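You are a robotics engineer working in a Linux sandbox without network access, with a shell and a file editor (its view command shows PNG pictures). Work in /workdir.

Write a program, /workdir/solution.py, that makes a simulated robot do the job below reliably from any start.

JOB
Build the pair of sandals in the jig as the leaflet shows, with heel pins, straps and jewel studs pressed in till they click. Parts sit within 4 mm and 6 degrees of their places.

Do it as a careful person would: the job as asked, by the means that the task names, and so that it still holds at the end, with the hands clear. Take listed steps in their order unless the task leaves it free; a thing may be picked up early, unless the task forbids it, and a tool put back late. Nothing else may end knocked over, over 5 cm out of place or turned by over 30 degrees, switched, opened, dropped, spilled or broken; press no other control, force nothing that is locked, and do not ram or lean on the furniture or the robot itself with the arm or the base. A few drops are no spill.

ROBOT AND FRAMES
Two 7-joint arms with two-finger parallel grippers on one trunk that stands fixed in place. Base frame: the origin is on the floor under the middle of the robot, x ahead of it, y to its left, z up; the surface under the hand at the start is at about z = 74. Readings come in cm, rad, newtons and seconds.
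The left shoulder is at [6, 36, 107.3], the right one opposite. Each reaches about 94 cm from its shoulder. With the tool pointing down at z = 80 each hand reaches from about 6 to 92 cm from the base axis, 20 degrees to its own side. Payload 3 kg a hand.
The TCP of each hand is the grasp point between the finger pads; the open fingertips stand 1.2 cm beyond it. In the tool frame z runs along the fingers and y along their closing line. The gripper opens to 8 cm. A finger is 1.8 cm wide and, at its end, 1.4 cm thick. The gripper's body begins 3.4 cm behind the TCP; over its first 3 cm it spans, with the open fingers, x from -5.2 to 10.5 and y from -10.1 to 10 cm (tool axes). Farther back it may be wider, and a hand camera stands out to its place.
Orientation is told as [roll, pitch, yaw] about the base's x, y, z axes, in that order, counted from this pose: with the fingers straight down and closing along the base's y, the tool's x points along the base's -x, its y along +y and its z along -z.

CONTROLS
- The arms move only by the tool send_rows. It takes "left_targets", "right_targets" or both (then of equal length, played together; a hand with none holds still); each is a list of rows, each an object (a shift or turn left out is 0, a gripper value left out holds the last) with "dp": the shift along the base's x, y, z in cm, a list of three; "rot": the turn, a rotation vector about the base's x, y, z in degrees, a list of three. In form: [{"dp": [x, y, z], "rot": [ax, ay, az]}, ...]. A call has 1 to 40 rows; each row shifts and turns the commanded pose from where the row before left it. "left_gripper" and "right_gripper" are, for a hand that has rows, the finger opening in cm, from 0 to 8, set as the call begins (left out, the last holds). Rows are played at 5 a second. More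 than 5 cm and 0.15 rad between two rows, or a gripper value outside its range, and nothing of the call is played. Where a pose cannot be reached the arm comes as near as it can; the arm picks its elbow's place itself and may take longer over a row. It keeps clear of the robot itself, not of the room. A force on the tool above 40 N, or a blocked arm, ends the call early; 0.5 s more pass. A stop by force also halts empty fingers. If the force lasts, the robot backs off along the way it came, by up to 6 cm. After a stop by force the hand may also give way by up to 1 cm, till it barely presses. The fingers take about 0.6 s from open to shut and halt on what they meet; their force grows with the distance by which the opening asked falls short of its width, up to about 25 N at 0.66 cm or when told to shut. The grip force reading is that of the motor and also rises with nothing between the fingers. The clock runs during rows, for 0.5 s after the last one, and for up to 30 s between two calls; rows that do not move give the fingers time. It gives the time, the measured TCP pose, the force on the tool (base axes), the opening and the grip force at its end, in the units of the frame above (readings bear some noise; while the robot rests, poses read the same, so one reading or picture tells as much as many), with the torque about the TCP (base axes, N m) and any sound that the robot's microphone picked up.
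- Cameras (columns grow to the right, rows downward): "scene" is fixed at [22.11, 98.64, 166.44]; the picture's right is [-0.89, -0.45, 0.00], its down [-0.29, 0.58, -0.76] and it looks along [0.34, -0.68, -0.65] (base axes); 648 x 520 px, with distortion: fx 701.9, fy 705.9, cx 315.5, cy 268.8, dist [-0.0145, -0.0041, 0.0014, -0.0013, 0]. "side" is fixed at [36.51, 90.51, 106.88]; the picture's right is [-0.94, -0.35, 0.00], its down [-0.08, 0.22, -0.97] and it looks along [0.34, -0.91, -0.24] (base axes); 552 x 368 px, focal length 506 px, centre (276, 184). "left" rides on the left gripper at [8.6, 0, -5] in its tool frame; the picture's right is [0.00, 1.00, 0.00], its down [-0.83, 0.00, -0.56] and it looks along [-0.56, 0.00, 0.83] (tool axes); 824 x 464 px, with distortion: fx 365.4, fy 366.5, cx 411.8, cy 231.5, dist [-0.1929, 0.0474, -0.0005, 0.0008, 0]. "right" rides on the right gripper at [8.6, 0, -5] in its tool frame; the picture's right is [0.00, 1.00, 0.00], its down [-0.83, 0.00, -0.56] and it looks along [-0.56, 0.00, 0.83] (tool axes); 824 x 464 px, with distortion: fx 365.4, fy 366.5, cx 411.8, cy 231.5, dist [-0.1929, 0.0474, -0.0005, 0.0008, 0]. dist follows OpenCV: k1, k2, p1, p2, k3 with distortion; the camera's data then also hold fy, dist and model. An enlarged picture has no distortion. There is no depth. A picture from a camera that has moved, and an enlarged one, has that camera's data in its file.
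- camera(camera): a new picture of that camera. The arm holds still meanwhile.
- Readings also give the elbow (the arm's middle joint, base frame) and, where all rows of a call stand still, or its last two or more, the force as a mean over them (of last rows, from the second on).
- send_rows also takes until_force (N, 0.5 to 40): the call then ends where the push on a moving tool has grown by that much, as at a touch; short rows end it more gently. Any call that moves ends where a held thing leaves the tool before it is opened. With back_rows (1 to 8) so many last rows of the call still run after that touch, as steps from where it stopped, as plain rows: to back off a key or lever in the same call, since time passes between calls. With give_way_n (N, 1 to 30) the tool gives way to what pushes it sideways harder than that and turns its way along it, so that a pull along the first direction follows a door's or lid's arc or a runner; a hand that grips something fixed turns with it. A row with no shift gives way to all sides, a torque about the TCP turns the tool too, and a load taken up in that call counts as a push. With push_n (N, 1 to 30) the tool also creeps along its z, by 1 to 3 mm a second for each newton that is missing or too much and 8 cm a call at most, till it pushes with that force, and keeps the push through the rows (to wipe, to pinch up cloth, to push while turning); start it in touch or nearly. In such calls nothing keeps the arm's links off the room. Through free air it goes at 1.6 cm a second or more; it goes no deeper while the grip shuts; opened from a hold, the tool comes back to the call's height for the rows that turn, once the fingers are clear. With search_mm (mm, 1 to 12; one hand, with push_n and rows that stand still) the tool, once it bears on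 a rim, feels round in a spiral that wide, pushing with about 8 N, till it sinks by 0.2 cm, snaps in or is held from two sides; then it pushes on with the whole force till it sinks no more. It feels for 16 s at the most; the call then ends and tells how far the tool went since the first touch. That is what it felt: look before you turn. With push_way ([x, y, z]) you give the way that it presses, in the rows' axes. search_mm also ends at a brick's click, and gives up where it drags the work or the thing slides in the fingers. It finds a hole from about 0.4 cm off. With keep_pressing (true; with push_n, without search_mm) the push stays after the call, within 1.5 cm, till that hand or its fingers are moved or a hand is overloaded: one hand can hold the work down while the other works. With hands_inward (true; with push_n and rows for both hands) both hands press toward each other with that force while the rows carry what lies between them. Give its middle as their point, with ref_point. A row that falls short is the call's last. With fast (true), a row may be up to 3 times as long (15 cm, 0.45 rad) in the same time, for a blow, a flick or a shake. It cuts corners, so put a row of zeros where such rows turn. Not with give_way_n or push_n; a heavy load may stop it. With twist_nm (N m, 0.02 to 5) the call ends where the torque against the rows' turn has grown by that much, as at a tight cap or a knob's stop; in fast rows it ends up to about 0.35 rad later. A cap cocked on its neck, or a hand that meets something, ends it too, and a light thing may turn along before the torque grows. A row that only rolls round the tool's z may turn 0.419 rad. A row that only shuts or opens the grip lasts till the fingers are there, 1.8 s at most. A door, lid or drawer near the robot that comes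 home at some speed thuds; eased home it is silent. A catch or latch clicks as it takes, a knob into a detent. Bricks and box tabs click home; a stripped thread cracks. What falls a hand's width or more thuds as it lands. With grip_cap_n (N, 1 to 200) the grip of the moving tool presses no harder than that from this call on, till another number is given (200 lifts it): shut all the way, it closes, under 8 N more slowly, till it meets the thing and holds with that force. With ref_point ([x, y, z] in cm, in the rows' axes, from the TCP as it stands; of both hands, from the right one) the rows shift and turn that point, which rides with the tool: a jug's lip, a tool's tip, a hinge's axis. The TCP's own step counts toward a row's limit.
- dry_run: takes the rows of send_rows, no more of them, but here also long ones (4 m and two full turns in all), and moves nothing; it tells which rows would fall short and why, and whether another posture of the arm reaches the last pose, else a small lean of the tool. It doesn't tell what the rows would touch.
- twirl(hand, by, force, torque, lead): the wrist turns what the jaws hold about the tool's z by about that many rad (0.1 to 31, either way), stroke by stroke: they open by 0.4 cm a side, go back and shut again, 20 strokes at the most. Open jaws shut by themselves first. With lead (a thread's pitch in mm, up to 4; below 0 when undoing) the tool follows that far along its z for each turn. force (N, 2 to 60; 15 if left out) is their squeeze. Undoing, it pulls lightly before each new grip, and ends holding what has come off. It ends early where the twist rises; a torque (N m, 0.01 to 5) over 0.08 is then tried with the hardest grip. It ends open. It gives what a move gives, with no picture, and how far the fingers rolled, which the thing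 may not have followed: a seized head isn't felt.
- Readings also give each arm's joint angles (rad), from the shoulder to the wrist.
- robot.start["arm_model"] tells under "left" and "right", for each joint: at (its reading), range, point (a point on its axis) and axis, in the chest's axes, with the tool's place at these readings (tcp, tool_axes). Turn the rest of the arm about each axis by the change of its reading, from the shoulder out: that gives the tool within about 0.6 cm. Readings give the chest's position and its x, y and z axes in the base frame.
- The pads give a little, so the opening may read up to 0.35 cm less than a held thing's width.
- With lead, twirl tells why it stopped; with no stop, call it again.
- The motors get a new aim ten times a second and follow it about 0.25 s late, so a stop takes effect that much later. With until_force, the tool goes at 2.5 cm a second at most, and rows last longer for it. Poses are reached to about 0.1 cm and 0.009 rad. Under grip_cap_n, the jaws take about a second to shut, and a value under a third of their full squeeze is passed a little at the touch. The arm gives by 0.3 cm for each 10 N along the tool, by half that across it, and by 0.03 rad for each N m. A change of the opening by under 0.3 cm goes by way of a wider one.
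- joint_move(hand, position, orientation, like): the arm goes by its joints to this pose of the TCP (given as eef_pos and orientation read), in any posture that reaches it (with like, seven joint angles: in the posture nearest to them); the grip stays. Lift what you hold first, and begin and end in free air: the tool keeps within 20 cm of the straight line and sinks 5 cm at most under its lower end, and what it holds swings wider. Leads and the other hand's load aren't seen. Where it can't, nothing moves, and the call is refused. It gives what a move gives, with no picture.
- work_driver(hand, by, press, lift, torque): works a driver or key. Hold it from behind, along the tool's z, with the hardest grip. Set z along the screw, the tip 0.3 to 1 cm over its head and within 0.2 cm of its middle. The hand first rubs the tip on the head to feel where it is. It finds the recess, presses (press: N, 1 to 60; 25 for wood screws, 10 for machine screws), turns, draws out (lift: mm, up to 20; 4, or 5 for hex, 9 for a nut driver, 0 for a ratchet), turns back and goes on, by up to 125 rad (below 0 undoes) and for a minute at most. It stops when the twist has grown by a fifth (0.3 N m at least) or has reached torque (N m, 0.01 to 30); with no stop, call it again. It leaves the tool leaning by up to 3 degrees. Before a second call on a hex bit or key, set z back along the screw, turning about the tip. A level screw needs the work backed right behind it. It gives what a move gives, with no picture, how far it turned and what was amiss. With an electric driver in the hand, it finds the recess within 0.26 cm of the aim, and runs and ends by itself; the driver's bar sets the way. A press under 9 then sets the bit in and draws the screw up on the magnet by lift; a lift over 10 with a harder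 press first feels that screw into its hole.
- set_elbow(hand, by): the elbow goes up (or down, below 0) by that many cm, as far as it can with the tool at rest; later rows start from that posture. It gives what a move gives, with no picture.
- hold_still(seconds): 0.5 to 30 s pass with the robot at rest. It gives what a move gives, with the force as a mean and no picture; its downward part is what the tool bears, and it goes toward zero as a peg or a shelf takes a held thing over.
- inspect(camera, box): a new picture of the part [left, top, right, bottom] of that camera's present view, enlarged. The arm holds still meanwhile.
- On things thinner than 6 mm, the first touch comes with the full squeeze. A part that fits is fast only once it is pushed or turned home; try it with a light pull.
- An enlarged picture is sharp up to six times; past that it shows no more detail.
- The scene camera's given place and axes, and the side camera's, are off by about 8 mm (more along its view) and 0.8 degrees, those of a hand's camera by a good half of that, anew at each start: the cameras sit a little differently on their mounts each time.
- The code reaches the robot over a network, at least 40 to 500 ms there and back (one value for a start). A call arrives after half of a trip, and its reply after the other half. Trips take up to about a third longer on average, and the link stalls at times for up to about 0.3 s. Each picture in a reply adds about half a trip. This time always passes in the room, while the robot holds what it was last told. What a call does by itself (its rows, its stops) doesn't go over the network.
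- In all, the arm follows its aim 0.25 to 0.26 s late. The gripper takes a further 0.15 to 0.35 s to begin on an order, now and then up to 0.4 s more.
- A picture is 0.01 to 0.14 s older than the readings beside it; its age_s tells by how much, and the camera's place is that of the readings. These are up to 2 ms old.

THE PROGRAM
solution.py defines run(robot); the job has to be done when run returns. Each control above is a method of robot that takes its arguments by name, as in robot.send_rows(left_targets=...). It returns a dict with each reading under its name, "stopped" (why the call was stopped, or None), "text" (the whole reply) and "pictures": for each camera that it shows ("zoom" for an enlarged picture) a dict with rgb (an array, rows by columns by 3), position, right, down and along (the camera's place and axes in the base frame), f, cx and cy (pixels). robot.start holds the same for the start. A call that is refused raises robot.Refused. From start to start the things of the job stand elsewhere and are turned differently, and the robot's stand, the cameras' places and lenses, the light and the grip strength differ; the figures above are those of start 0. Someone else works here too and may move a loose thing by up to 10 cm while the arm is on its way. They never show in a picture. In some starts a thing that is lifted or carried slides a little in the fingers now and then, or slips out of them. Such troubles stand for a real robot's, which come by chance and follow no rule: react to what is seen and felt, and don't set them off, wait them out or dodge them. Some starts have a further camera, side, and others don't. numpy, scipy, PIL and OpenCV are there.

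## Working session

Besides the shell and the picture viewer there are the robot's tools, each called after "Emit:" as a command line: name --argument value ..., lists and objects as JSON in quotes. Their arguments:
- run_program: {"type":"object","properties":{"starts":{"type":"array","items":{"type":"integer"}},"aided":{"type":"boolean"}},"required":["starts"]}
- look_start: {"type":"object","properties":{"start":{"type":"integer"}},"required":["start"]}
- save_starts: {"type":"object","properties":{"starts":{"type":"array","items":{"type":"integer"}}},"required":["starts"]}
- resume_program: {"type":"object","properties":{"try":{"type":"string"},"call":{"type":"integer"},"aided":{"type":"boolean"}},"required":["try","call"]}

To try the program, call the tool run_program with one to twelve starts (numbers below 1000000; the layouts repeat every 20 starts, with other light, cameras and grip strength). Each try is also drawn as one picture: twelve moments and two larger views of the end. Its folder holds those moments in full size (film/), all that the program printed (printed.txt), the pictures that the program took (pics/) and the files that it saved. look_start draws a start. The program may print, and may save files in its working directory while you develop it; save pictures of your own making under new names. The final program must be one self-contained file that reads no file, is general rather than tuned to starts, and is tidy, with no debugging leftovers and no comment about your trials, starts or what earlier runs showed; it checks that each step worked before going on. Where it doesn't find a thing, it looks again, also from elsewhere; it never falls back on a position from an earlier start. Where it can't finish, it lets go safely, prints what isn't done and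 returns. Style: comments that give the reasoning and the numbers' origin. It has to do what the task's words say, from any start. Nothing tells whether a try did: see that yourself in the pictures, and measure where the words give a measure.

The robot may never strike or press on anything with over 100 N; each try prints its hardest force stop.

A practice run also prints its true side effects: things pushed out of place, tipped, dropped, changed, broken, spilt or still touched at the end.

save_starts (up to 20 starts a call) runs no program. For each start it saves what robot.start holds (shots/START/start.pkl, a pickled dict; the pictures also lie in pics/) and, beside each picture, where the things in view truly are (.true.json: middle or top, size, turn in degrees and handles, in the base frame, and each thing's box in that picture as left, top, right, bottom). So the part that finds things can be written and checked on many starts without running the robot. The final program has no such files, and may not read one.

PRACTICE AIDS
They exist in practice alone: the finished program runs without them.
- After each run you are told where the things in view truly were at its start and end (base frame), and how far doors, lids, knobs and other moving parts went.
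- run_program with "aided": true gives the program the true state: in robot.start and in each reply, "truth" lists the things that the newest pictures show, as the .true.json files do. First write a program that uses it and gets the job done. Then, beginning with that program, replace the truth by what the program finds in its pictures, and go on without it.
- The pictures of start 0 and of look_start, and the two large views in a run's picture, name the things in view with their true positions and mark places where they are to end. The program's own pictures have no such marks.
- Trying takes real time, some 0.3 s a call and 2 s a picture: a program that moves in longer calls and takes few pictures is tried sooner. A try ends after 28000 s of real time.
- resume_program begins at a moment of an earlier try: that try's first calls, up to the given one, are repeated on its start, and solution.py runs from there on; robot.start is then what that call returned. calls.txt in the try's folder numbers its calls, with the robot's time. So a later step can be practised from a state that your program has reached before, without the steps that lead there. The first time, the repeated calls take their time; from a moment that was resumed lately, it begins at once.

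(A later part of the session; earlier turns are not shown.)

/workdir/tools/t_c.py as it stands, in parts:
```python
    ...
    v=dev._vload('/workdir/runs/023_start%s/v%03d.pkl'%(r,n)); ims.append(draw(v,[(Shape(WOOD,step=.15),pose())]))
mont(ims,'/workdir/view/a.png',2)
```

Emit:
run_program --starts '[113,115,116,119,100,101]' --aided false

```text
start 113: the program ran to its end; ended at 1423 s after 794 calls; force stops 0; side effects: none; picture: runs/025_start113/film.png
truly, at the start (base frame, cm): heel tip middle [72.8, 19.2, 75.3], turned 115.0 degrees; pegged heel middle [88.1, 43.9, 76.2], turned -87.0 degrees; left slotted sole middle [53.9, 2.1, 76.7], turned 121.0 degrees; bent shank middle [46.9, 43.8, 74.3], turned -70.0 degrees; left footbed middle [61.1, 29.6, 77.2], turned 0.0 degrees; heel tip middle [80.2, -5.2, 75.3], turned -2.0 degrees; pegged heel middle [60.3, 20.8, 76.6], turned 147.0 degrees; right slotted sole middle [61.1, -14.5, 77.3], turned 0.0 degrees; bent shank middle [73.1, -38.9, 74.1], turned 8.0 degrees; right footbed middle [61.1, -25.6, 77.2], turned 0.0 degrees; padded heel pin middle [67.4, 6.5, 75.7], turned -168.0 degrees; tall silver strap middle [91.2, 29.5, 76.8], turned 167.0 degrees; low glitter strap middle [67.4, 43.5, 75.9], turned 12.0 degrees; jewel stud middle [85.0, 38.0, 74.8], turned -83.0 degrees; padded heel pin middle [78.6, -13.1, 75.3], turned 99.0 degrees; tall silver strap middle [82.2, -30.7, 77.0], turned -111.0 degrees
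truly, at the end (base frame, cm): heel tip middle [52.3, 7.0, 75.7], turned 0.0 degrees; pegged heel middle [52.3, 6.9, 77.6], turned 0.0 degrees; left slotted sole middle [61.1, 7.0, 77.1], turned 0.0 degrees; bent shank middle [55.8, 7.0, 77.6], turned 0.0 degrees; left footbed middle [61.1, 6.9, 77.6], turned 0.0 degrees; heel tip middle [52.3, -2.9, 75.7], turned -1.0 degrees; pegged heel middle [52.2, -2.9, 77.6], turned -1.0 degrees; right slotted sole middle [61.0, -3.0, 77.1], turned -1.0 degrees; bent shank middle [55.7, -2.9, 77.6], turned -1.0 degrees; right footbed middle [61.0, -3.0, 77.6], turned -1.0 degrees; padded heel pin middle [52.5, -2.9, 77.7], turned 126.0 degrees; tall silver strap middle [64.5, 7.0, 77.7], turned 0.0 degrees; low glitter strap middle [68.5, 7.0, 76.9], turned 0.0 degrees; jewel stud middle [64.5, 7.0, 80.7], turned -142.0 degrees; padded heel pin middle [52.6, 7.0, 77.8], turned 90.0 degrees; tall silver strap middle [64.4, -3.0, 77.7], turned 179.0 degrees
Done: heel tip of the left sandal
Setback: the heel tip won't go in
Done: heel tip of the right sandal
Done: heel of the left sandal
Done: heel of the right sandal
Done: left sole of the left sandal
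Done: right sole of the right sandal
Setback: the shank isn't in the hand as it should be
Done: shank of the left sandal
Done: shank of the right sandal
Done: left footbed of the left sandal
Done: right footbed of the right sandal
Done: pin of the left sandal
Done: pin of the right sandal
Done: tall strap of the left sandal
Done: tall strap of the right sandal
Done: low strap of the left sandal
Done: low strap of the right sandal
Done: stud of the left sandal
Done: stud of the right sandal

start 115: the program ran to its end; ended at 1545 s after 733 calls; force stops 0; side effects: none; picture: runs/025_start115/film.png
truly, at the start (base frame, cm): heel tip middle [79.0, 1.9, 75.3], turned 1.0 degrees; pegged heel middle [72.4, 14.6, 76.6], turned -15.0 degrees; left slotted sole middle [51.1, 0.7, 77.3], turned -109.0 degrees; bent shank middle [48.6, 31.3, 77.0], turned 171.0 degrees; left footbed middle [61.1, 24.6, 77.2], turned 0.0 degrees; heel tip middle [79.6, -8.5, 75.3], turned -20.0 degrees; pegged heel middle [75.5, -46.0, 76.2], turned -104.0 degrees; right slotted sole middle [65.9, -19.9, 76.8], turned 0.0 degrees; bent shank middle [49.7, -41.6, 74.1], turned -180.0 degrees; right footbed middle [61.1, -30.6, 77.2], turned 0.0 degrees; padded heel pin middle [64.2, -2.0, 75.7], turned -53.0 degrees; tall silver strap middle [88.4, 28.0, 76.8], turned -21.0 degrees; low glitter strap middle [84.5, 38.2, 75.9], turned -164.0 degrees; jewel stud middle [69.7, 2.3, 75.6], turned 99.0 degrees; padded heel pin middle [78.8, -30.2, 76.1], turned 24.0 degrees; tall silver strap middle [64.6, -42.0, 77.0], turned 49.0 degrees
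truly, at the end (base frame, cm): heel tip middle [52.4, 2.0, 75.7], turned 0.0 degrees; pegged heel middle [52.3, 2.0, 77.6], turned 0.0 degrees; left slotted sole middle [61.2, 2.0, 77.1], turned 0.0 degrees; bent shank middle [55.8, 2.0, 77.6], turned 0.0 degrees; left footbed middle [61.2, 2.1, 77.6], turned 0.0 degrees; heel tip middle [52.4, -7.9, 75.7], turned 0.0 degrees; pegged heel middle [52.3, -7.9, 77.6], turned 0.0 degrees; right slotted sole middle [61.1, -7.9, 77.1], turned 0.0 degrees; bent shank middle [55.8, -7.9, 77.6], turned 0.0 degrees; right footbed middle [61.2, -7.9, 77.6], turned 0.0 degrees; padded heel pin middle [52.7, 2.0, 77.7], turned 146.0 degrees; tall silver strap middle [64.6, 2.1, 77.7], turned 180.0 degrees; low glitter strap middle [68.6, 2.1, 76.9], turned 0.0 degrees; jewel stud middle [64.5, 2.1, 80.7], turned -132.0 degrees; padded heel pin middle [52.7, -7.9, 77.7], turned -41.0 degrees; tall silver strap middle [64.5, -7.9, 77.7], turned -180.0 degrees
Setback: the heel tip isn't down in its place
Setback: the heel tip isn't down in its place
Done: heel tip of the left sandal
Done: heel tip of the right sandal
Done: heel of the left sandal
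Done: heel of the right sandal
Done: left sole of the left sandal
Done: right sole of the right sandal
Setback: the hand met something on its way to the shank
Done: shank of the left sandal
Done: shank of the right sandal
Done: left footbed of the left sandal
Done: right footbed of the right sandal
Done: pin of the left sandal
Done: pin of the right sandal
Done: tall strap of the left sandal
Done: tall strap of the right sandal
Done: low strap of the left sandal
Done: low strap of the right sandal
Done: stud of the left sandal
Done: stud of the right sandal

start 116: the program ran to its end; ended at 1578 s after 765 calls; force stops 0; side effects: none; picture: runs/025_start116/film.png
truly, at the start (base frame, cm): heel tip middle [80.0, 16.2, 75.3], turned 0.0 degrees; pegged heel middle [79.5, 23.2, 76.6], turned 0.0 degrees; left slotted sole middle [61.1, 28.5, 77.3], turned 0.0 degrees; bent shank middle [55.8, 47.8, 77.5], turned 0.0 degrees; left footbed middle [61.1, 39.6, 77.2], turned 0.0 degrees; heel tip middle [78.7, 9.3, 75.3], turned -2.0 degrees; pegged heel middle [57.4, -3.9, 76.6], turned 129.0 degrees; right slotted sole middle [50.8, 10.5, 76.7], turned 18.0 degrees; bent shank middle [48.2, -4.9, 76.9], turned 157.0 degrees; right footbed middle [61.1, -15.6, 77.2], turned 0.0 degrees; padded heel pin middle [71.4, 16.0, 75.7], turned 136.0 degrees; tall silver strap middle [78.6, 51.2, 76.8], turned -163.0 degrees; low glitter strap middle [67.5, 47.6, 76.3], turned 116.0 degrees; jewel stud middle [88.2, 41.7, 74.8], turned -100.0 degrees; padded heel pin middle [82.0, -27.5, 74.9], turned -15.0 degrees; tall silver strap middle [93.2, -16.6, 76.8], turned 60.0 degrees
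truly, at the end (base frame, cm): heel tip middle [52.4, 17.1, 75.7], turned 0.0 degrees; pegged heel middle [52.3, 17.1, 77.6], turned 0.0 degrees; left slotted sole middle [61.1, 17.0, 77.1], turned 0.0 degrees; bent shank middle [55.8, 17.0, 77.6], turned 0.0 degrees; left footbed middle [61.1, 17.0, 77.6], turned 0.0 degrees; heel tip middle [52.4, 7.1, 75.7], turned 0.0 degrees; pegged heel middle [52.3, 7.0, 77.6], turned 0.0 degrees; right slotted sole middle [61.1, 7.1, 77.1], turned 0.0 degrees; bent shank middle [55.8, 7.1, 77.6], turned 0.0 degrees; right footbed middle [61.1, 7.1, 77.6], turned 0.0 degrees; padded heel pin middle [52.7, 17.1, 77.8], turned -180.0 degrees; tall silver strap middle [64.5, 17.0, 77.7], turned -180.0 degrees; low glitter strap middle [68.5, 17.1, 76.9], turned -180.0 degrees; jewel stud middle [64.5, 17.0, 80.7], turned 101.0 degrees; padded heel pin middle [52.7, 7.1, 77.8], turned 119.0 degrees; tall silver strap middle [64.5, 7.1, 77.7], turned 1.0 degrees
Done: heel tip of the left sandal
Done: heel tip of the right sandal
Done: heel of the left sandal
Done: heel of the right sandal
Done: left sole of the left sandal
Done: right sole of the right sandal
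Done: shank of the left sandal
Setback: the hand met something on its way to the shank
Done: shank of the right sandal
Done: left footbed of the left sandal
Done: right footbed of the right sandal
Done: pin of the left sandal
Done: pin of the right sandal
Done: tall strap of the left sandal
Done: tall strap of the right sandal
Done: low strap of the left sandal
Done: low strap of the right sandal
Done: stud of the left sandal
Setback: the stud slipped out of the right hand
Done: stud of the right sandal

start 119: the program ran to its end; ended at 1452 s after 648 calls; force stops 0; side effects: none; picture: runs/025_start119/film.png
truly, at the start (base frame, cm): heel tip middle [77.1, 16.7, 75.3], turned 6.0 degrees; pegged heel middle [73.2, 24.0, 76.6], turned 175.0 degrees; left slotted sole middle [53.2, 8.1, 76.6], turned -7.0 degrees; bent shank middle [69.6, 44.3, 74.3], turned 110.0 degrees; left footbed middle [61.1, 34.6, 77.2], turned 0.0 degrees; heel tip middle [80.2, 9.3, 75.3], turned -131.0 degrees; pegged heel middle [78.5, -2.9, 76.6], turned -179.0 degrees; right slotted sole middle [61.1, -9.5, 77.3], turned 0.0 degrees; bent shank middle [50.9, -34.0, 74.1], turned 17.0 degrees; right footbed middle [61.1, -20.6, 77.2], turned 0.0 degrees; padded heel pin middle [55.2, 17.3, 75.3], turned 65.0 degrees; tall silver strap middle [61.7, 17.9, 77.4], turned -177.0 degrees; low glitter strap middle [70.1, 4.3, 76.7], turned 166.0 degrees; jewel stud middle [76.9, 29.9, 76.4], turned -103.0 degrees; padded heel pin middle [92.4, -25.8, 74.9], turned 164.0 degrees; tall silver strap middle [69.2, -30.0, 77.0], turned -137.0 degrees
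truly, at the end (base frame, cm): heel tip middle [52.4, 12.1, 75.7], turned 0.0 degrees; pegged heel middle [52.3, 12.1, 77.6], turned 0.0 degrees; left slotted sole middle [61.1, 12.0, 77.1], turned 0.0 degrees; bent shank middle [55.8, 12.0, 77.6], turned 0.0 degrees; left footbed middle [61.1, 12.0, 77.6], turned -1.0 degrees; heel tip middle [52.3, 2.0, 75.7], turned 0.0 degrees; pegged heel middle [52.2, 2.0, 77.6], turned 0.0 degrees; right slotted sole middle [61.0, 2.1, 77.1], turned 1.0 degrees; bent shank middle [55.7, 2.0, 77.6], turned 1.0 degrees; right footbed middle [61.0, 2.1, 77.6], turned 1.0 degrees; padded heel pin middle [52.5, 2.0, 77.7], turned -81.0 degrees; tall silver strap middle [64.5, 11.9, 77.7], turned 179.0 degrees; low glitter strap middle [68.5, 11.9, 76.9], turned 180.0 degrees; jewel stud middle [64.5, 11.9, 80.7], turned 86.0 degrees; padded heel pin middle [52.6, 12.1, 77.7], turned -115.0 degrees; tall silver strap middle [64.4, 2.1, 77.7], turned 0.0 degrees
Done: heel tip of the left sandal
Done: heel tip of the right sandal
Done: heel of the left sandal
Done: heel of the right sandal
Done: left sole of the left sandal
Done: right sole of the right sandal
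Done: shank of the left sandal
Done: shank of the right sandal
Done: left footbed of the left sandal
Done: right footbed of the right sandal
Done: pin of the left sandal
Done: pin of the right sandal
Done: tall strap of the left sandal
Done: tall strap of the right sandal
Done: low strap of the left sandal
Done: low strap of the right sandal
Done: stud of the left sandal
Setback: the fingers would be in the way of the stud
Done: stud of the right sandal

start 100: the program ran to its end; ended at 1528 s after 773 calls; force stops 0; side effects: none; picture: runs/025_start100/film.png
truly, at the start (base frame, cm): heel tip middle [78.9, 6.4, 75.3], turned -14.0 degrees; pegged heel middle [73.5, 19.8, 76.6], turned 22.0 degrees; left slotted sole middle [57.1, 9.2, 76.7], turned -105.0 degrees; bent shank middle [63.0, 38.9, 75.2], turned 22.0 degrees; left footbed middle [61.1, 29.6, 77.2], turned 0.0 degrees; heel tip middle [79.3, -1.1, 75.3], turned 2.0 degrees; pegged heel middle [79.1, -10.7, 76.6], turned 2.0 degrees; right slotted sole middle [61.1, -14.5, 77.3], turned 0.0 degrees; bent shank middle [60.0, -37.8, 74.1], turned -174.0 degrees; right footbed middle [61.1, -25.6, 77.2], turned 0.0 degrees; padded heel pin middle [72.9, 3.8, 75.7], turned -174.0 degrees; tall silver strap middle [82.5, 32.2, 77.0], turned -75.0 degrees; low glitter strap middle [90.1, 30.7, 75.9], turned 28.0 degrees; jewel stud middle [77.6, 42.4, 74.8], turned -3.0 degrees; padded heel pin middle [89.9, -30.7, 74.9], turned 37.0 degrees; tall silver strap middle [93.8, -32.3, 76.8], turned 97.0 degrees
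truly, at the end (base frame, cm): heel tip middle [52.3, 7.1, 75.7], turned 0.0 degrees; pegged heel middle [52.2, 7.1, 77.6], turned 0.0 degrees; left slotted sole middle [61.1, 7.1, 77.1], turned -1.0 degrees; bent shank middle [55.8, 7.1, 77.6], turned 0.0 degrees; left footbed middle [61.1, 7.1, 77.6], turned 0.0 degrees; heel tip middle [52.4, -2.9, 75.7], turned 0.0 degrees; pegged heel middle [52.3, -2.9, 77.6], turned 0.0 degrees; right slotted sole middle [61.2, -3.0, 77.1], turned 0.0 degrees; bent shank middle [55.8, -2.9, 77.6], turned 0.0 degrees; right footbed middle [61.2, -2.9, 77.6], turned 0.0 degrees; padded heel pin middle [52.6, 7.1, 77.8], turned -134.0 degrees; tall silver strap middle [64.5, 7.0, 77.7], turned 180.0 degrees; low glitter strap middle [68.5, 7.0, 76.9], turned 0.0 degrees; jewel stud middle [64.5, 7.0, 80.7], turned -113.0 degrees; padded heel pin middle [52.7, -2.9, 77.7], turned -125.0 degrees; tall silver strap middle [64.6, -3.0, 77.7], turned 179.0 degrees
Done: heel tip of the left sandal
Done: heel tip of the right sandal
Done: heel of the left sandal
Done: heel of the right sandal
Done: left sole of the left sandal
Done: right sole of the right sandal
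Done: shank of the left sandal
Done: shank of the right sandal
Done: left footbed of the left sandal
Done: right footbed of the right sandal
Done: pin of the left sandal
Done: pin of the right sandal
Done: tall strap of the left sandal
Done: tall strap of the right sandal
Setback: the low strap slipped out of the left hand
Done: low strap of the left sandal
Done: low strap of the right sandal
Setback: the stud slipped out of the left hand
Done: stud of the left sandal
Done: stud of the right sandal

start 101: the program ran to its end; ended at 1352 s after 669 calls; force stops 0; side effects: none; picture: runs/025_start101/film.png
truly, at the start (base frame, cm): heel tip middle [79.5, 1.7, 75.3], turned 4.0 degrees; pegged heel middle [80.3, 9.4, 76.6], turned -1.0 degrees; left slotted sole middle [53.6, -1.2, 77.4], turned -102.0 degrees; bent shank middle [76.0, 35.3, 74.1], turned -4.0 degrees; left footbed middle [60.0, 25.6, 76.3], turned -102.0 degrees; heel tip middle [79.1, -7.7, 75.3], turned -120.0 degrees; pegged heel middle [79.4, -15.0, 76.6], turned 0.0 degrees; right slotted sole middle [61.1, -19.5, 77.3], turned 0.0 degrees; bent shank middle [49.4, -44.6, 74.1], turned -7.0 degrees; right footbed middle [61.1, -30.6, 77.2], turned 0.0 degrees; padded heel pin middle [70.4, 12.3, 75.6], turned -72.0 degrees; tall silver strap middle [89.7, 29.7, 76.8], turned -7.0 degrees; low glitter strap middle [75.7, 19.5, 76.3], turned 25.0 degrees; jewel stud middle [74.5, 11.7, 75.2], turned -112.0 degrees; padded heel pin middle [65.7, -6.8, 75.7], turned 134.0 degrees; tall silver strap middle [77.0, -29.8, 77.4], turned 0.0 degrees
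truly, at the end (base frame, cm): heel tip middle [52.4, 2.1, 75.7], turned 0.0 degrees; pegged heel middle [52.3, 2.1, 77.6], turned 0.0 degrees; left slotted sole middle [61.2, 2.0, 77.1], turned 0.0 degrees; bent shank middle [55.8, 2.1, 77.6], turned 0.0 degrees; left footbed middle [61.2, 2.0, 77.6], turned 0.0 degrees; heel tip middle [52.3, -8.0, 75.7], turned 0.0 degrees; pegged heel middle [52.3, -8.0, 77.6], turned 0.0 degrees; right slotted sole middle [61.1, -8.0, 77.1], turned 0.0 degrees; bent shank middle [55.7, -8.0, 77.6], turned 0.0 degrees; right footbed middle [61.1, -8.0, 77.6], turned 0.0 degrees; padded heel pin middle [52.7, 2.1, 77.8], turned -77.0 degrees; tall silver strap middle [64.6, 2.0, 77.7], turned 179.0 degrees; low glitter strap middle [68.6, 2.0, 76.9], turned 180.0 degrees; jewel stud middle [64.6, 2.0, 80.7], turned -110.0 degrees; padded heel pin middle [52.6, -8.0, 77.7], turned -83.0 degrees; tall silver strap middle [64.5, -8.0, 77.7], turned 0.0 degrees
Setback: the left sole slipped out of the right hand
Done: heel tip of the left sandal
Done: heel tip of the right sandal
Done: heel of the left sandal
Done: heel of the right sandal
Done: left sole of the left sandal
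Done: right sole of the right sandal
Done: shank of the left sandal
Done: shank of the right sandal
Done: left footbed of the left sandal
Done: right footbed of the right sandal
Done: pin of the left sandal
Done: pin of the right sandal
Done: tall strap of the left sandal
Done: tall strap of the right sandal
Done: low strap of the left sandal
Done: low strap of the right sandal
Done: stud of the left sandal
Setback: the fingers didn't close on the stud as they should
Done: stud of the right sandal
```

```bash
cd /workdir; cp solution.py safe_solution.py; ls runs/025_start113 runs/025_start113/film; du -sh runs; df -h . | tail -1
```

```text
runs/025_start113:
calls.txt
film
film.png
pics
printed.txt
solution.py

runs/025_start113/film:
00_0s.png
01_63s.png
02_107s.png
03_167s.png
04_242s.png
05_334s.png
06_478s.png
07_671s.png
08_937s.png
09_1094s.png
10_1279s.png
11_1423s.png
5.5G	runs
/dev/vda        252G  7.2G   74G   9% /
```

View /workdir/runs/025_start116/film.png

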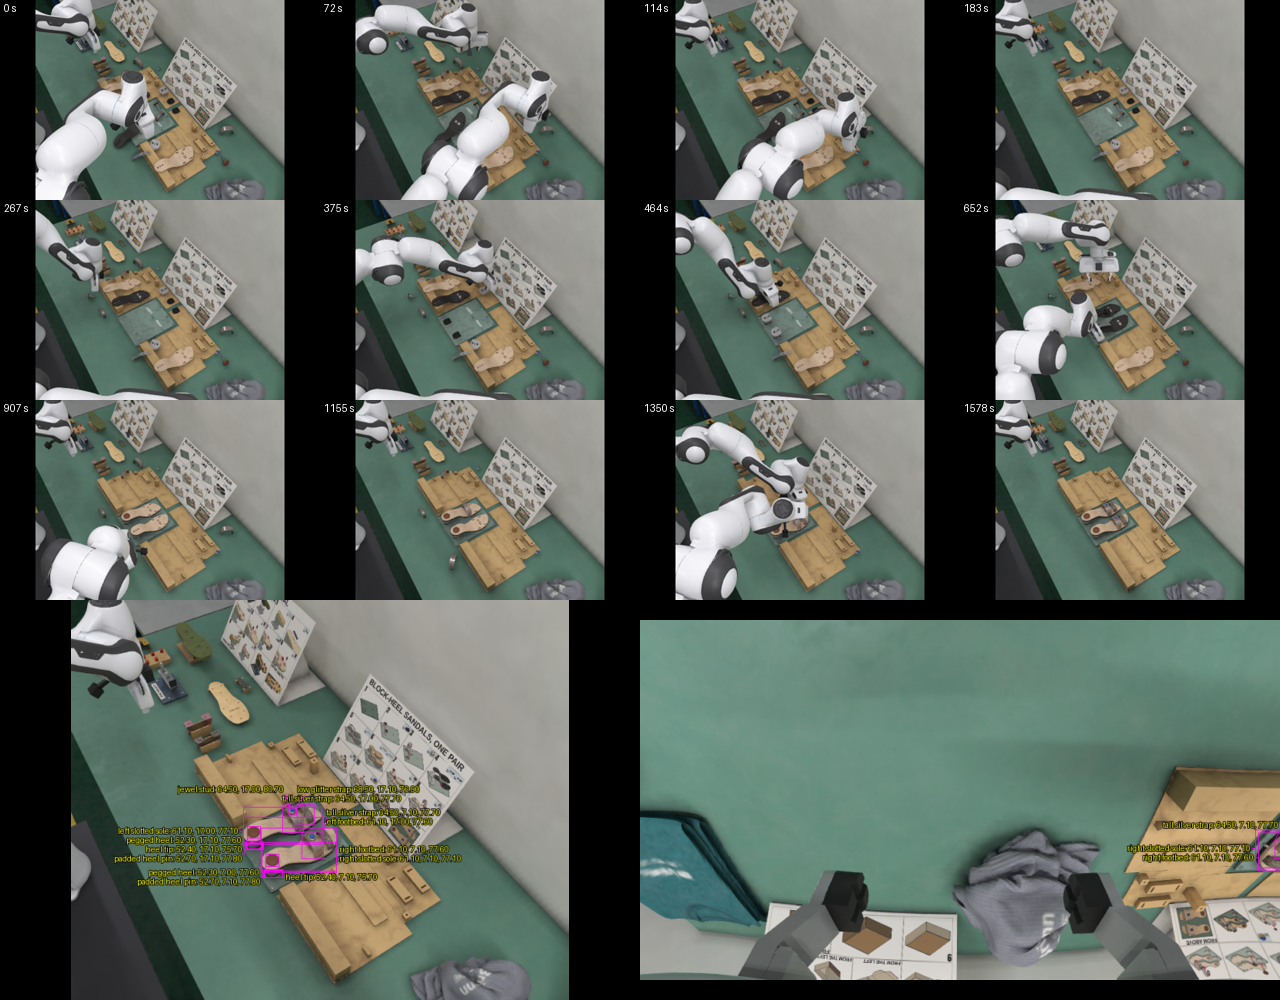

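```bash
cd /workdir; ls runs/025_start113/pics | tail -8; ls runs/025_start113/pics | wc -l; cat > tools/fin.py <<'EOF'
import sys,glob,cv2,numpy as np,os
ims=[]
for r in sys.argv[1:]:
  for d in sorted(glob.glob('/workdir/runs/'+r+'*')):
    fs=sorted(glob.glob(d+'/pics/*.png'),key=os.path.getmtime)
    fs=sorted(fs,key=lambda f:int(os.path.basename(f).split('_')[0]))
    z=[f for f in fs if 'zoom' in f][-3:]
    row=[]
    for f in (z[0],z[-1]):
        im=cv2.imread(f); s=min(480/im.shape[1],300/im.shape[0]); im=cv2.resize(im,None,fx=s,fy=s,interpolation=cv2.INTER_AREA)
        c=np.zeros((300,480,3),np.uint8); c[:im.shape[0],:im.shape[1]]=im; cv2.putText(c,os.path.basename(d)+' '+os.path.basename(f),(3,14),0,0.45,(0,255,255),1); row.append(c)
    ims.append(np.hstack(row))
if len(ims)%2: ims.append(ims[0]*0)
cv2.imwrite('/workdir/view/a.png',np.vstack([np.hstack(ims[i:i+2]) for i in range(0,len(ims),2)]))
EOF
python tools/fin.py 025
```

```text
841_zoom.json
841_zoom.png
843_zoom.json
843_zoom.png
845_zoom.json
845_zoom.png
847_zoom.json
847_zoom.png
426
```

View /workdir/view/a.png

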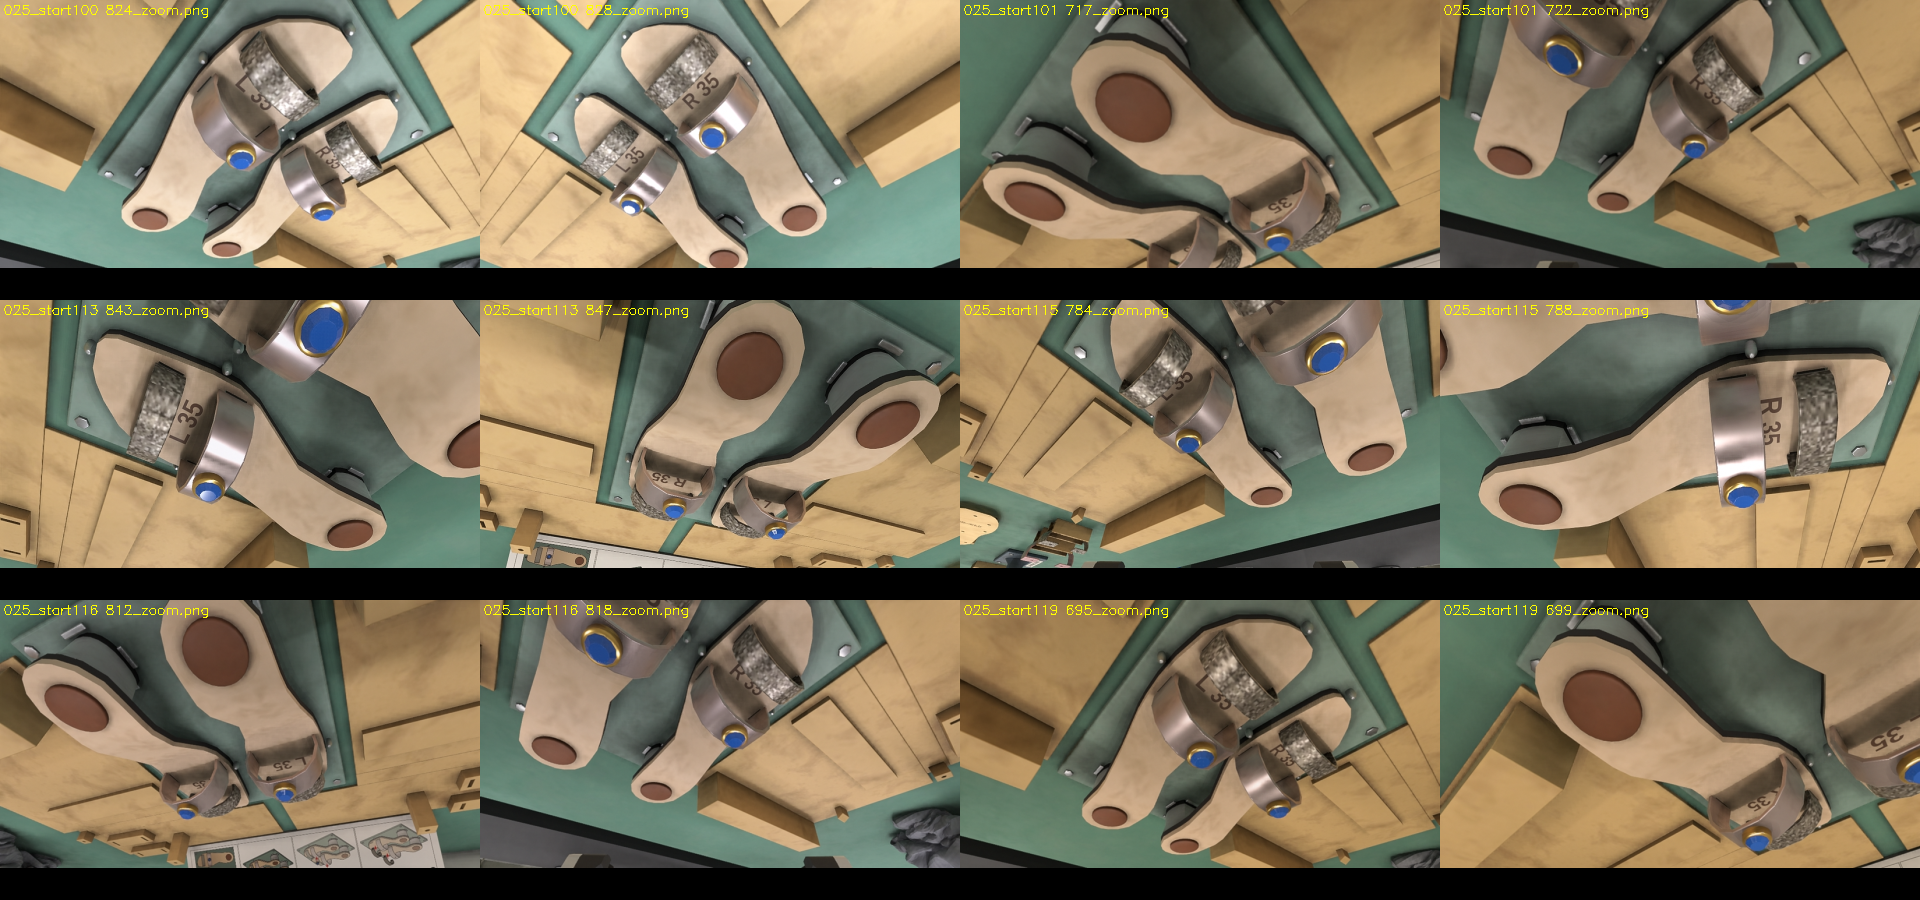

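```bash
cd /workdir; tail -5 runs/025_start113/calls.txt | cut -c1-250; grep -c -i click runs/025_start1*/calls.txt; for r in runs/024_* runs/023_* runs/022_*; do echo $r $(grep -ci "click" $r/log.txt); done; grep -i click runs/024_start69/log.txt | cut -c1-260
```

```text
790 1413.0 s inspect
791 1417.6 s send_rows
792 1417.7 s inspect
793 1421.9 s send_rows
794 1422.9 s send_rows
runs/025_start100/calls.txt:0
runs/025_start101/calls.txt:0
runs/025_start113/calls.txt:0
runs/025_start115/calls.txt:0
runs/025_start116/calls.txt:0
runs/025_start119/calls.txt:0
runs/024_start67 0
runs/024_start69 0
runs/024_start74 0
runs/024_start91 0
runs/023_start57 0
runs/023_start58 0
runs/023_start63 0
runs/023_start65 0
runs/023_start68 0
runs/023_start71 0
runs/022_start50 0
runs/022_start51 0
runs/022_start52 0
runs/022_start54 0
```

```bash
cd /workdir; cat src/e_arm.py
```

```text
# ---------------------------------------------------------------- the hand's bulk

# Gripper body, the box on its back, the camera with its stalk, and the wrist.
BODY = [box(-2.1, 2.1, -10.2, 10.2, -10, -3.4), box(-5.2, -2.1, -1.7, 1.7, -8, -4.4),
        box(6.8, 10.6, -1.5, 1.5, -7.5, -3.2), box(2.1, 8, -1.5, 1.5, -11, -7), lathe(0, 0, [(5, -21), (5, -10)], 8)]
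# The same as a few balls (x, y, z, radius), to keep the two hands apart. The last holds the wrist's links.
BALLS = np.array([[0, 0, -1, 4], [0, 6, -5, 6], [0, -6, -5, 6], [8.6, 0, -6, 4], [0, 0, -13, 7], [0, 0, -22, 13]])


def skin_of(solids, spacing):
    shape = Shape(solids, step=spacing)
    points = np.vstack([shape.hull, shape.edge, scatter(shape.triangles, 0.8 * spacing)[0]])
    return points[np.unique(np.floor(points / spacing * 1.5), axis=0, return_index=True)[1]]


PAD, BACKING, SHAFT = finger_solids(0)[:3]
PAD_POINTS = skin_of([np.concatenate([PAD[:, :2], BACKING[:, 2:]], axis=1)], 0.33)
SHAFT_POINTS, BODY_POINTS, BODY_DETAIL = skin_of([SHAFT], 0.55), skin_of(BODY, 1.6), skin_of(BODY[:4], 0.6)


def placed(poses, points):
    """These points, given in each of many poses' own frames, in the outer frame."""
    return points @ poses[:, :3, :3].transpose(0, 2, 1) + poses[:, None, :3, 3]


def room_under(ground, tools, points, wider):
    """For each pose, the least height of these points of the tool over things that are taken as so much wider."""
    spots = (placed(np.float32(some), np.float32(points)) for some in np.array_split(tools, 1 + len(tools) // 200))
    return np.concatenate([(s[..., 2] - ground.at(s, wider)).min(axis=1) for s in spots])


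def finger_room(ground, tools, openings, margin=0.0):
    """The pads may come within 0.04 cm of what is under them; the coarser points of the shafts need more room."""
    room = np.full(len(tools), np.inf)
    for side in (1, -1):
        moved = tools.copy()
        moved[:, :3, 3] += side * np.broadcast_to(openings, len(tools))[:, None] / 2 * tools[:, :3, 1]
        for points, above in ((PAD_POINTS, 0.04), (SHAFT_POINTS, 0.1 + margin / 2)):
            room = np.minimum(room, room_under(ground, moved, points * [1, side, 1], 0.1 + margin) - above)
    return room


def headroom(ground, tools, openings, margin=0.0):
    """By how much each pose keeps the hand above the ground, with things taken as wider by a margin.

    The body's coarse points need much room. Where that alone rules a pose out, finer points decide.
    """
    fingers = finger_room(ground, tools, openings, margin)
    body = room_under(ground, tools, BODY_POINTS, 0.6 + margin) - 0.4 - margin
    close = np.nonzero((body < 0) & (fingers > -0.5))[0]
    close = close[room_under(ground, tools[close], BODY_POINTS, 0.1 + margin) > 0.25 + margin]
    body[close] = room_under(ground, tools[close], BODY_DETAIL, 0.25 + margin) - 0.25 - margin
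    return np.minimum(fingers, body)


def hands_gap(tools, other):
    """The gap between a hand in each of these poses and the other hand."""
    distances = np.linalg.norm(placed(tools, BALLS[:, :3])[:, :, None] - apply(other, BALLS[:, :3]), axis=-1)
    return (distances - BALLS[:, 3:] - BALLS[:, 3]).min(axis=(1, 2))


def divided(start, path, shift, degrees):
    """The poses along a path, at most so many cm and degrees apart."""
    poses = []
    for a, b in zip([start] + path, path):
        count = max(np.linalg.norm(b[:3, 3] - a[:3, 3]) / shift, np.degrees(np.linalg.norm(turn_between(a, b))) / degrees)
        poses += [blend(a, b, (i + 1) / np.ceil(count)) for i in range(int(np.ceil(count))) if count > 1e-4]
    return poses


def viewpoint(target, distance, heading, slant):
    """The tool's pose that has its camera look at a point, toward a heading and so far off the vertical.

    The point is kept 10 degrees above the picture's middle, well away from the fingers.
    """
    rotation = turn(Z, heading) @ turn(Y, 24 - slant) @ TOOL_DOWN
    sight = turn(Z, heading) @ turn(Y, -slant) @ -Z
    return pose(target - distance * sight - rotation @ CAMERA[:3, 3], rotation)


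# ---------------------------------------------------------------- the arms

class Trouble(Exception):
    """A step didn't go as it should."""


class Dropped(Trouble):
    def __init__(self, arm):
        super().__init__(f"the {arm.load.part.name} slipped out of the {arm.hand} hand")
        self.arm = arm


# What a hand holds: the part, its pose in the tool's frame, and the width between the pads.
Load = collections.namedtuple("Load", "part at width")
# cm that a hand on its way keeps from things beside it. It cuts corners, so with less room it goes more slowly.
MARGINS = (1.2, 0.5, 0)
TOUCH = 5       # N; well over the force reading's noise of about 1 N, and too little to do harm


class Link:
    """The robot, its latest readings, and the count of the clicks that it has heard."""

    def __init__(self, robot):
        self.robot, self.readings, self.clicks, self.arms = robot, robot.start, 0, []

    def play(self, rows, rest=1, **options):
        """Plays each hand's rows together, then some still ones, as the arms follow 0.25 s late."""
        count = max(len(own) for own in rows.values()) + rest
        for first in range(0, count, 40):
            padded = {hand + "_targets": (own + [{}] * (count - len(own)))[first:first + 40] for hand, own in rows.items()}
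            self.readings = self.robot.send_rows(**padded, **options)
            self.clicks += sum(str(self.readings.get("heard")).count(word) for word in ("snap", "click"))
            for arm in self.arms:
                gone = f"({arm.hand} hand): the held thing left" in str(self.readings["stopped"])
                if arm.load and (gone or arm.read("opening") < min(0.12, arm.load.width - 0.4)):
                    raise Dropped(arm)
            if self.readings["stopped"]:
                break
        return self.readings["stopped"]


class Arm:
    """One arm with its hand and camera. Poses are told in the bench's frame."""

    def __init__(self, link, hand, base):
        start = link.robot.start
        self.link, self.hand, self.base = link, hand, base
        link.arms.append(self)
        self.mount, self.cast = np.eye(4), np.zeros(3)      # how its camera differs from the told one, and in colour
        self.lens = {key: start["pictures"][hand][key] for key in ("f", "fy", "cx", "cy", "dist")}
        self.size = np.array(start["pictures"][hand]["rgb"].shape[1::-1])
        self.offsets, self.pictured = [], None
        self.eye = View(start["pictures"][hand])
        self.note(self.eye)
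        self.load = None
        model, chest = start["arm_model"][hand], pose(start["chest position"], np.transpose(start["chest axes"]))
        self.home, self.limits = np.array(model["at"]), np.array(model["range"]).T
        self.limits[0, 3] = max(self.limits[0, 3], 0.5)       # the elbow is straight at about 0.47 rad
        self.pivots, self.axes = apply(chest, model["point"]), unit(model["axis"]) @ chest[:3, :3].T
        self.end = chest @ pose(model["tcp"], np.transpose(model["tool_axes"]))

    def read(self, name):
        return np.array(self.link.readings[f"{self.hand}_{name}"])

    def reading(self):
        return pose(self.read("eef_pos"), Rotation.from_euler("xyz", self.read("orientation")).as_matrix() @ TOOL_DOWN)

    def note(self, view):
        """The pictures' poses, on which all measuring rests, differ a little from the arm's own readings."""
        self.pictured = self.reading()
        self.offsets.append(twist_between(self.pictured, view.told @ inverse(CAMERA), self.pictured[:3, 3]))

    def tool(self):
        """The tool's pose. The readings bear some noise; a picture taken since the last move has none."""
        reading = self.reading()
        offset = self.offsets[-1] if np.allclose(reading, self.pictured) else np.median(self.offsets[-15:], axis=0)
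        return inverse(self.base) @ twisted(reading, offset, reading[:3, 3])

    def fingers(self):
        return apply(self.tool(), mesh(finger_solids(self.read("opening"))))

    def triangles(self):
        return np.concatenate([self.fingers(), apply(self.tool(), mesh(BODY))])

    def look(self, points=None, margin=1.0):
        """A picture, enlarged round these points if there are any."""
        if points is None:
            picture = self.link.robot.camera(camera=self.hand)["pictures"][self.hand]
        else:
            picture = self.link.robot.inspect(camera=self.hand, box=self.frame(points, margin))["pictures"]["zoom"]
        view = View(picture, self.hand, self.mount, self.cast)
        self.note(view)
        view.pose = inverse(self.base) @ view.pose
        view.screens = view.local(self.fingers())
        return view

    def would_see(self, tool, points, blockers):
        """The share of these points that the camera would see from a pose of the tool."""
        self.eye.pose = tool @ CAMERA
        return 1 - self.eye.hides(points, blockers).mean()

    def frame(self, points, margin):
        """The box in the camera's own picture that holds these points; it is no smaller than stays sharp."""
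        local = apply(inverse(self.tool() @ CAMERA @ self.mount), points)
        flat = np.clip(local[:, :2] / np.maximum(local[:, 2:], 1), -1.2, 1.2)
        square, (k1, k2, *_) = (flat ** 2).sum(axis=1, keepdims=True), self.lens["dist"]
        pixels = flat * (1 + k1 * square + k2 * square ** 2) * self.lens["f"] + [self.lens["cx"], self.lens["cy"]]
        half = np.ptp(pixels, axis=0) / 2 + margin * self.lens["f"] / max(np.median(local[:, 2]), 5)
        half = self.size * np.clip((half / self.size).max(), 1 / 12, 1 / 2)
        middle = np.clip((pixels.min(axis=0) + pixels.max(axis=0)) / 2, half, self.size - half)
        return [int(value) for value in np.r_[middle - half, middle + half]]

    def forward(self, joints):
        """For rows of joint angles: the tool's poses, and the joints' points and axes, in the base frame."""
        rotation, shift = np.tile(np.eye(3), (len(joints), 1, 1)), np.zeros((len(joints), 3))
        pivots, axes = [], []
        for pivot, axis, change in zip(self.pivots, self.axes, (joints - self.home).T):
            pivots.append(rotation @ pivot + shift)
            axes.append(rotation @ axis)
            rotation = rotation @ Rotation.from_rotvec(np.outer(change, axis)).as_matrix()
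            shift = pivots[-1] - rotation @ pivot
        tools = np.tile(np.eye(4), (len(joints), 1, 1))
        tools[:, :3, :3], tools[:, :3, 3] = rotation @ self.end[:3, :3], rotation @ self.end[:3, 3] + shift
        return tools, np.stack(pivots, axis=1), np.stack(axes, axis=1)

    def reach_left(self, tools):
        """The cm that the stretched arm, 71.9 to the wrist, has to spare. The wrist is 20.7 cm behind the TCP and 8.8 aside."""
        goals = self.base @ tools
        span = goals[:, :3, 3] - 20.7 * goals[:, :3, 2] - self.pivots[0]
        return 71.9 - np.hypot(dots(span, goals[:, :3, 2]), np.linalg.norm(np.cross(span, goals[:, :3, 2]), axis=1) - 8.8)

    def may_reach(self, tools):
        return self.reach_left(tools) > 0.3

    def postures(self, tools):
        """Joint angles for many poses (damped least squares from the start's posture), and which are reached."""
        goals, (low, high) = self.base @ tools, self.limits
        joints = np.tile(self.home, (len(goals), 1))
        stiffness = np.array([1, 1, 0.5, 1, 0.7, 1, 3])     # the last joint is to do the turning about the tool
        for step in range(16):
            reached, pivots, axes = self.forward(joints)
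            errors = np.c_[(goals - reached)[:, :3, 3] / 30,
                           Rotation.from_matrix(goals[:, :3, :3] @ reached[:, :3, :3].transpose(0, 2, 1)).as_rotvec()]
            slopes = np.concatenate([np.cross(axes, reached[:, None, :3, 3] - pivots) / 30, axes], axis=2) * stiffness[:, None]
            normal = slopes.transpose(0, 2, 1) @ slopes + np.eye(6) * (0.1 if step < 5 else 0.002)
            change = (slopes @ np.linalg.solve(normal, errors[..., None]))[..., 0] * stiffness
            change[:, :6] *= np.minimum(1, 0.5 / np.maximum(np.abs(change[:, :6]).max(axis=1, keepdims=True), 1e-9))
            joints = joints + change
            joints[:, :6] = np.clip(joints[:, :6], low[:6], high[:6])
        middle = (low[6] + high[6]) / 2
        joints[:, 6] = (joints[:, 6] - middle + np.pi) % (2 * np.pi) + middle - np.pi
        return joints, np.abs(errors).max(axis=1) < 0.005

    def wrist_room(self, joints, ground):
        """By how much the wrist and the forearm clear the ground; they come low behind a leaning hand.

        They are taken as balls of 5.7 cm: three along the wrist's axis, where the forearm bulges out, and two further up.
        """
        _, pivots, axes = self.forward(joints)
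        wrist, across, up = pivots[:, 5], axes[:, 5], unit(pivots[:, 3] - pivots[:, 5])
        balls = apply(inverse(self.base), np.stack([wrist + a * across + b * up for a, b in (
            (-1, 0), (3, 0), (7, 0), (6, 10), (2, 20))], axis=1))
        return (balls[..., 2] - np.maximum(ground.at(balls, 3.5) + 5.7, ground.at(balls, 6) + 4)).min(axis=1)

    def solve(self, tools, ground):
        """Joint angles for many poses, and each one's strain.

        The strain grows as a joint nears its limit, the arm gets straight or the hand crosses to the other side.
        It is infinite where the pose is out of reach, or the wrist would come within 0.7 cm of something.
        """
        joints, reached = np.tile(self.home, (len(tools), 1)), self.may_reach(tools)
        if reached.any():
            joints[reached], reached[reached.copy()] = self.postures(tools[reached])
        spare = np.minimum(joints - self.limits[0], self.limits[1] - joints)
        strain = 8 * (np.maximum(0.5 - spare, 0) ** 2).sum(axis=1) + 0.3 * joints[:, 4] ** 2
        strain += (np.maximum(-SIDE[self.hand] * (self.base @ tools)[:, 1, 3], 0) / 25) ** 2
        room = self.wrist_room(joints, ground)
        strain += 0.12 * np.maximum(4 - room, 0) ** 2 + 0.16 * np.maximum(4 - self.reach_left(tools), 0) ** 2
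        return joints, np.where(reached & (spare.min(axis=1) > 0.08) & (room > 0.7), strain, np.inf)

    def rows(self, poses):
        """Rows that lead from the present pose through these."""
        turned = self.base[:3, :3]
        return [{"dp": (turned @ (b - a)[:3, 3]).tolist(), "rot": np.degrees(turned @ turn_between(a, b)).tolist()}
                for a, b in zip([self.tool()] + poses, poses)]

    def can_follow(self, path):
        return "every row is in reach" in self.link.robot.dry_run(**{self.hand + "_targets": self.rows(path)})["text"]

    def follow(self, path, shift=4.5, opening=None, **options):
        """Moves along a path, so many cm a row; tells why it was stopped, if it was.

        It isn't sent beyond its reach, where the elbow would snap through to the wrong side.
        """
        here = self.tool()
        poses = divided(here, path, shift, 8)
        if self.reach_left(np.array([here] + poses)).min() < min(0.1, self.reach_left(here[None])[0] - 0.05):
            raise Trouble(f"the {self.hand} arm is too short")
        if opening is not None:
            options[self.hand + "_gripper"] = float(np.clip(opening, 0, 8))
        stopped = self.link.play({self.hand: self.rows(poses)}, **options)
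        late = "left the tool" in str(stopped)        # a loss that has been dealt with may be told one call late
        return self.follow(path, shift, **options) if late else stopped

    def feel(self, goal, force):
        """Goes straight to a pose or to a touch. It slows down toward the end, where a touch is likeliest."""
        here = self.tool()
        length = np.linalg.norm((goal - here)[:3, 3])
        path = [blend(goal, here, left / length) for left in (0.9, 0.65, 0.45, 0.3, 0.15) if left < length - 0.1]
        return self.follow(path + [goal], 0.4, until_force=force)

    def move(self, path, shift=4.5, opening=None, **options):
        """Follows a path through free air, where the hand has to arrive. After a push it falls short at first."""
        stopped = self.follow(path, shift, opening, **options)
        if not stopped and 0.4 < self.misses(path[-1]) < 2.5:
            stopped = self.follow(path[-1:], 1)
        if stopped or self.misses(path[-1]) > 0.6:
            raise Trouble(f"the {self.hand} hand didn't arrive ({stopped or 'out of reach'})")
        if self.touches():
            raise Trouble(f"the {self.hand} hand touches something")

    def touches(self):
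        return np.linalg.norm(self.read("wrist_force")) > TOUCH

    def misses(self, goal):
        """How far the hand is from a pose; a turn counts by its effect 8 cm away."""
        here = self.tool()
        return max(np.linalg.norm((goal - here)[:3, 3]), 8 * np.linalg.norm(turn_between(here, goal)))

    def settle(self, goal):
        """Takes out what a move leaves of an error, up to 0.1 cm and 0.009 rad. The joints stick over less."""
        for _ in range(3):
            here = self.tool()
            off = np.linalg.norm((goal - here)[:3, 3]) > 0.07 or np.linalg.norm(turn_between(here, goal)) > 0.009
            if off and not self.touches():
                self.follow([goal])

    def wound_up(self):
        """With the upper arm upright, joints 1 and 3 share an axis and drift apart, till one of them is at its end."""
        return np.abs(self.read("joint angles")[[0, 2]]).max() > 1.2

    def overstretched(self):
        """Once the elbow is past straight, rows can't bring the hand back toward the shoulder."""
        return self.read("joint angles")[3] < self.limits[0, 3] - 0.05

    def unwind(self, shift=np.zeros(3)):
        """Goes back to the usual posture, with the elbow up. The hand swings about on the way."""
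        like = self.postures(shifted(self.tool(), shift)[None])[0][0]
        self.link.readings = self.link.robot.joint_move(hand=self.hand, position=(self.read("eef_pos") + shift).tolist(),
                                                        orientation=self.read("orientation").tolist(), like=like.tolist())

    def route(self, goal, ground, other=None, start=None, margin=MARGINS[0]):
        """The lowest way to a pose that keeps a margin: up, across and down, and round the leaflet or the other hand.

        The hand turns as it would if the joints moved evenly, so that none of them runs into its limit.
        """
        here = self.tool() if start is None else start
        joints = self.postures(np.array([here, goal]))[0]
        turns = [here] + [inverse(self.base) @ t for t in self.forward(np.linspace(*joints, 4)[1:3])[0]] + [goal]
        if np.abs(joints[1] - joints[0])[4:].max() < 1.5:
            turns = [here, goal]
        for height, limit in itertools.product((0, 8, 11, 14, 18, 22, 27), (99, 22)):
            lifted = [shifted(end, Z * max(height - end[2, 3], 0)) for end in (here, goal)]
            ends = [end[:3, 3] - X * max(end[0, 3] - limit, 0) for end in lifted]
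            across = [pose(p, t[:3, :3]) for p, t in zip(np.linspace(*ends, len(turns)), turns)]
            poses = np.array([lifted[0]] + divided(lifted[0], across + lifted[1:], 1.5, 6))
            room = min(headroom(ground, poses, opening, margin).min() for opening in (2, 8))
            if self.load:
                points = placed(poses, apply(self.load.at, self.load.part.shape.points[::3]))
                room = min(room, (points[..., 2] - ground.at(points, 1 + 1.25 * margin)).min())
            reached = self.reach_left(poses).min() > min(0.3, *self.reach_left(np.array([here, goal]))) - 0.04
            if room > 1.2 and reached and (other is None or hands_gap(np.r_[poses, [goal]], other).min() > 1.5):
                if self.wrist_room(self.postures(poses[::2])[0], ground).min() > 0.6 + 0.75 * margin:
                    return [lifted[0]] + across + [lifted[1], goal]
        return None

    def any_route(self, goal, ground, other=None, start=None):
        """A route with the widest margin that there is room for, and the cm a row at which it may be followed."""
        for margin in MARGINS:
            path = self.route(goal, ground, other, start, margin)
            if path:
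                return path, 1.5 + 2.5 * margin
        return None, 0
```

```bash
cd /workdir; for r in runs/024_* runs/023_* runs/022_* runs/017_*; do echo $r $(grep -c "heard" $r/log.txt) $(grep -o "'heard': [^}]*" $r/log.txt | sed -E 's/[0-9.]+//g' | sort | uniq -c | tr '\n' ';' | cut -c1-250); done
```

```text
runs/024_start67 8 8 'heard': 'snap';
runs/024_start69 8 8 'heard': 'snap';
runs/024_start74 8 8 'heard': 'snap';
runs/024_start91 8 8 'heard': 'snap';
runs/023_start57 8 8 'heard': 'snap';
runs/023_start58 8 8 'heard': 'snap';
runs/023_start63 9 8 'heard': 'snap'; 1 'heard': 'thud, thud';
runs/023_start65 8 8 'heard': 'snap', 'stops so far': ', the hardest at N';
runs/023_start68 8 8 'heard': 'snap';
runs/023_start71 0
runs/022_start50 8 8 'heard': 'snap';
runs/022_start51 0
runs/022_start52 9 8 'heard': 'snap'; 1 'heard': 'thud';
runs/022_start54 5 5 'heard': 'snap';
runs/017_start42 8 8 'heard': 'snap';
runs/017_start43 0
runs/017_start45 1 1 'heard': 'snap';
runs/017_start48 6 5 'heard': 'snap'; 1 'heard': 'thud';
```

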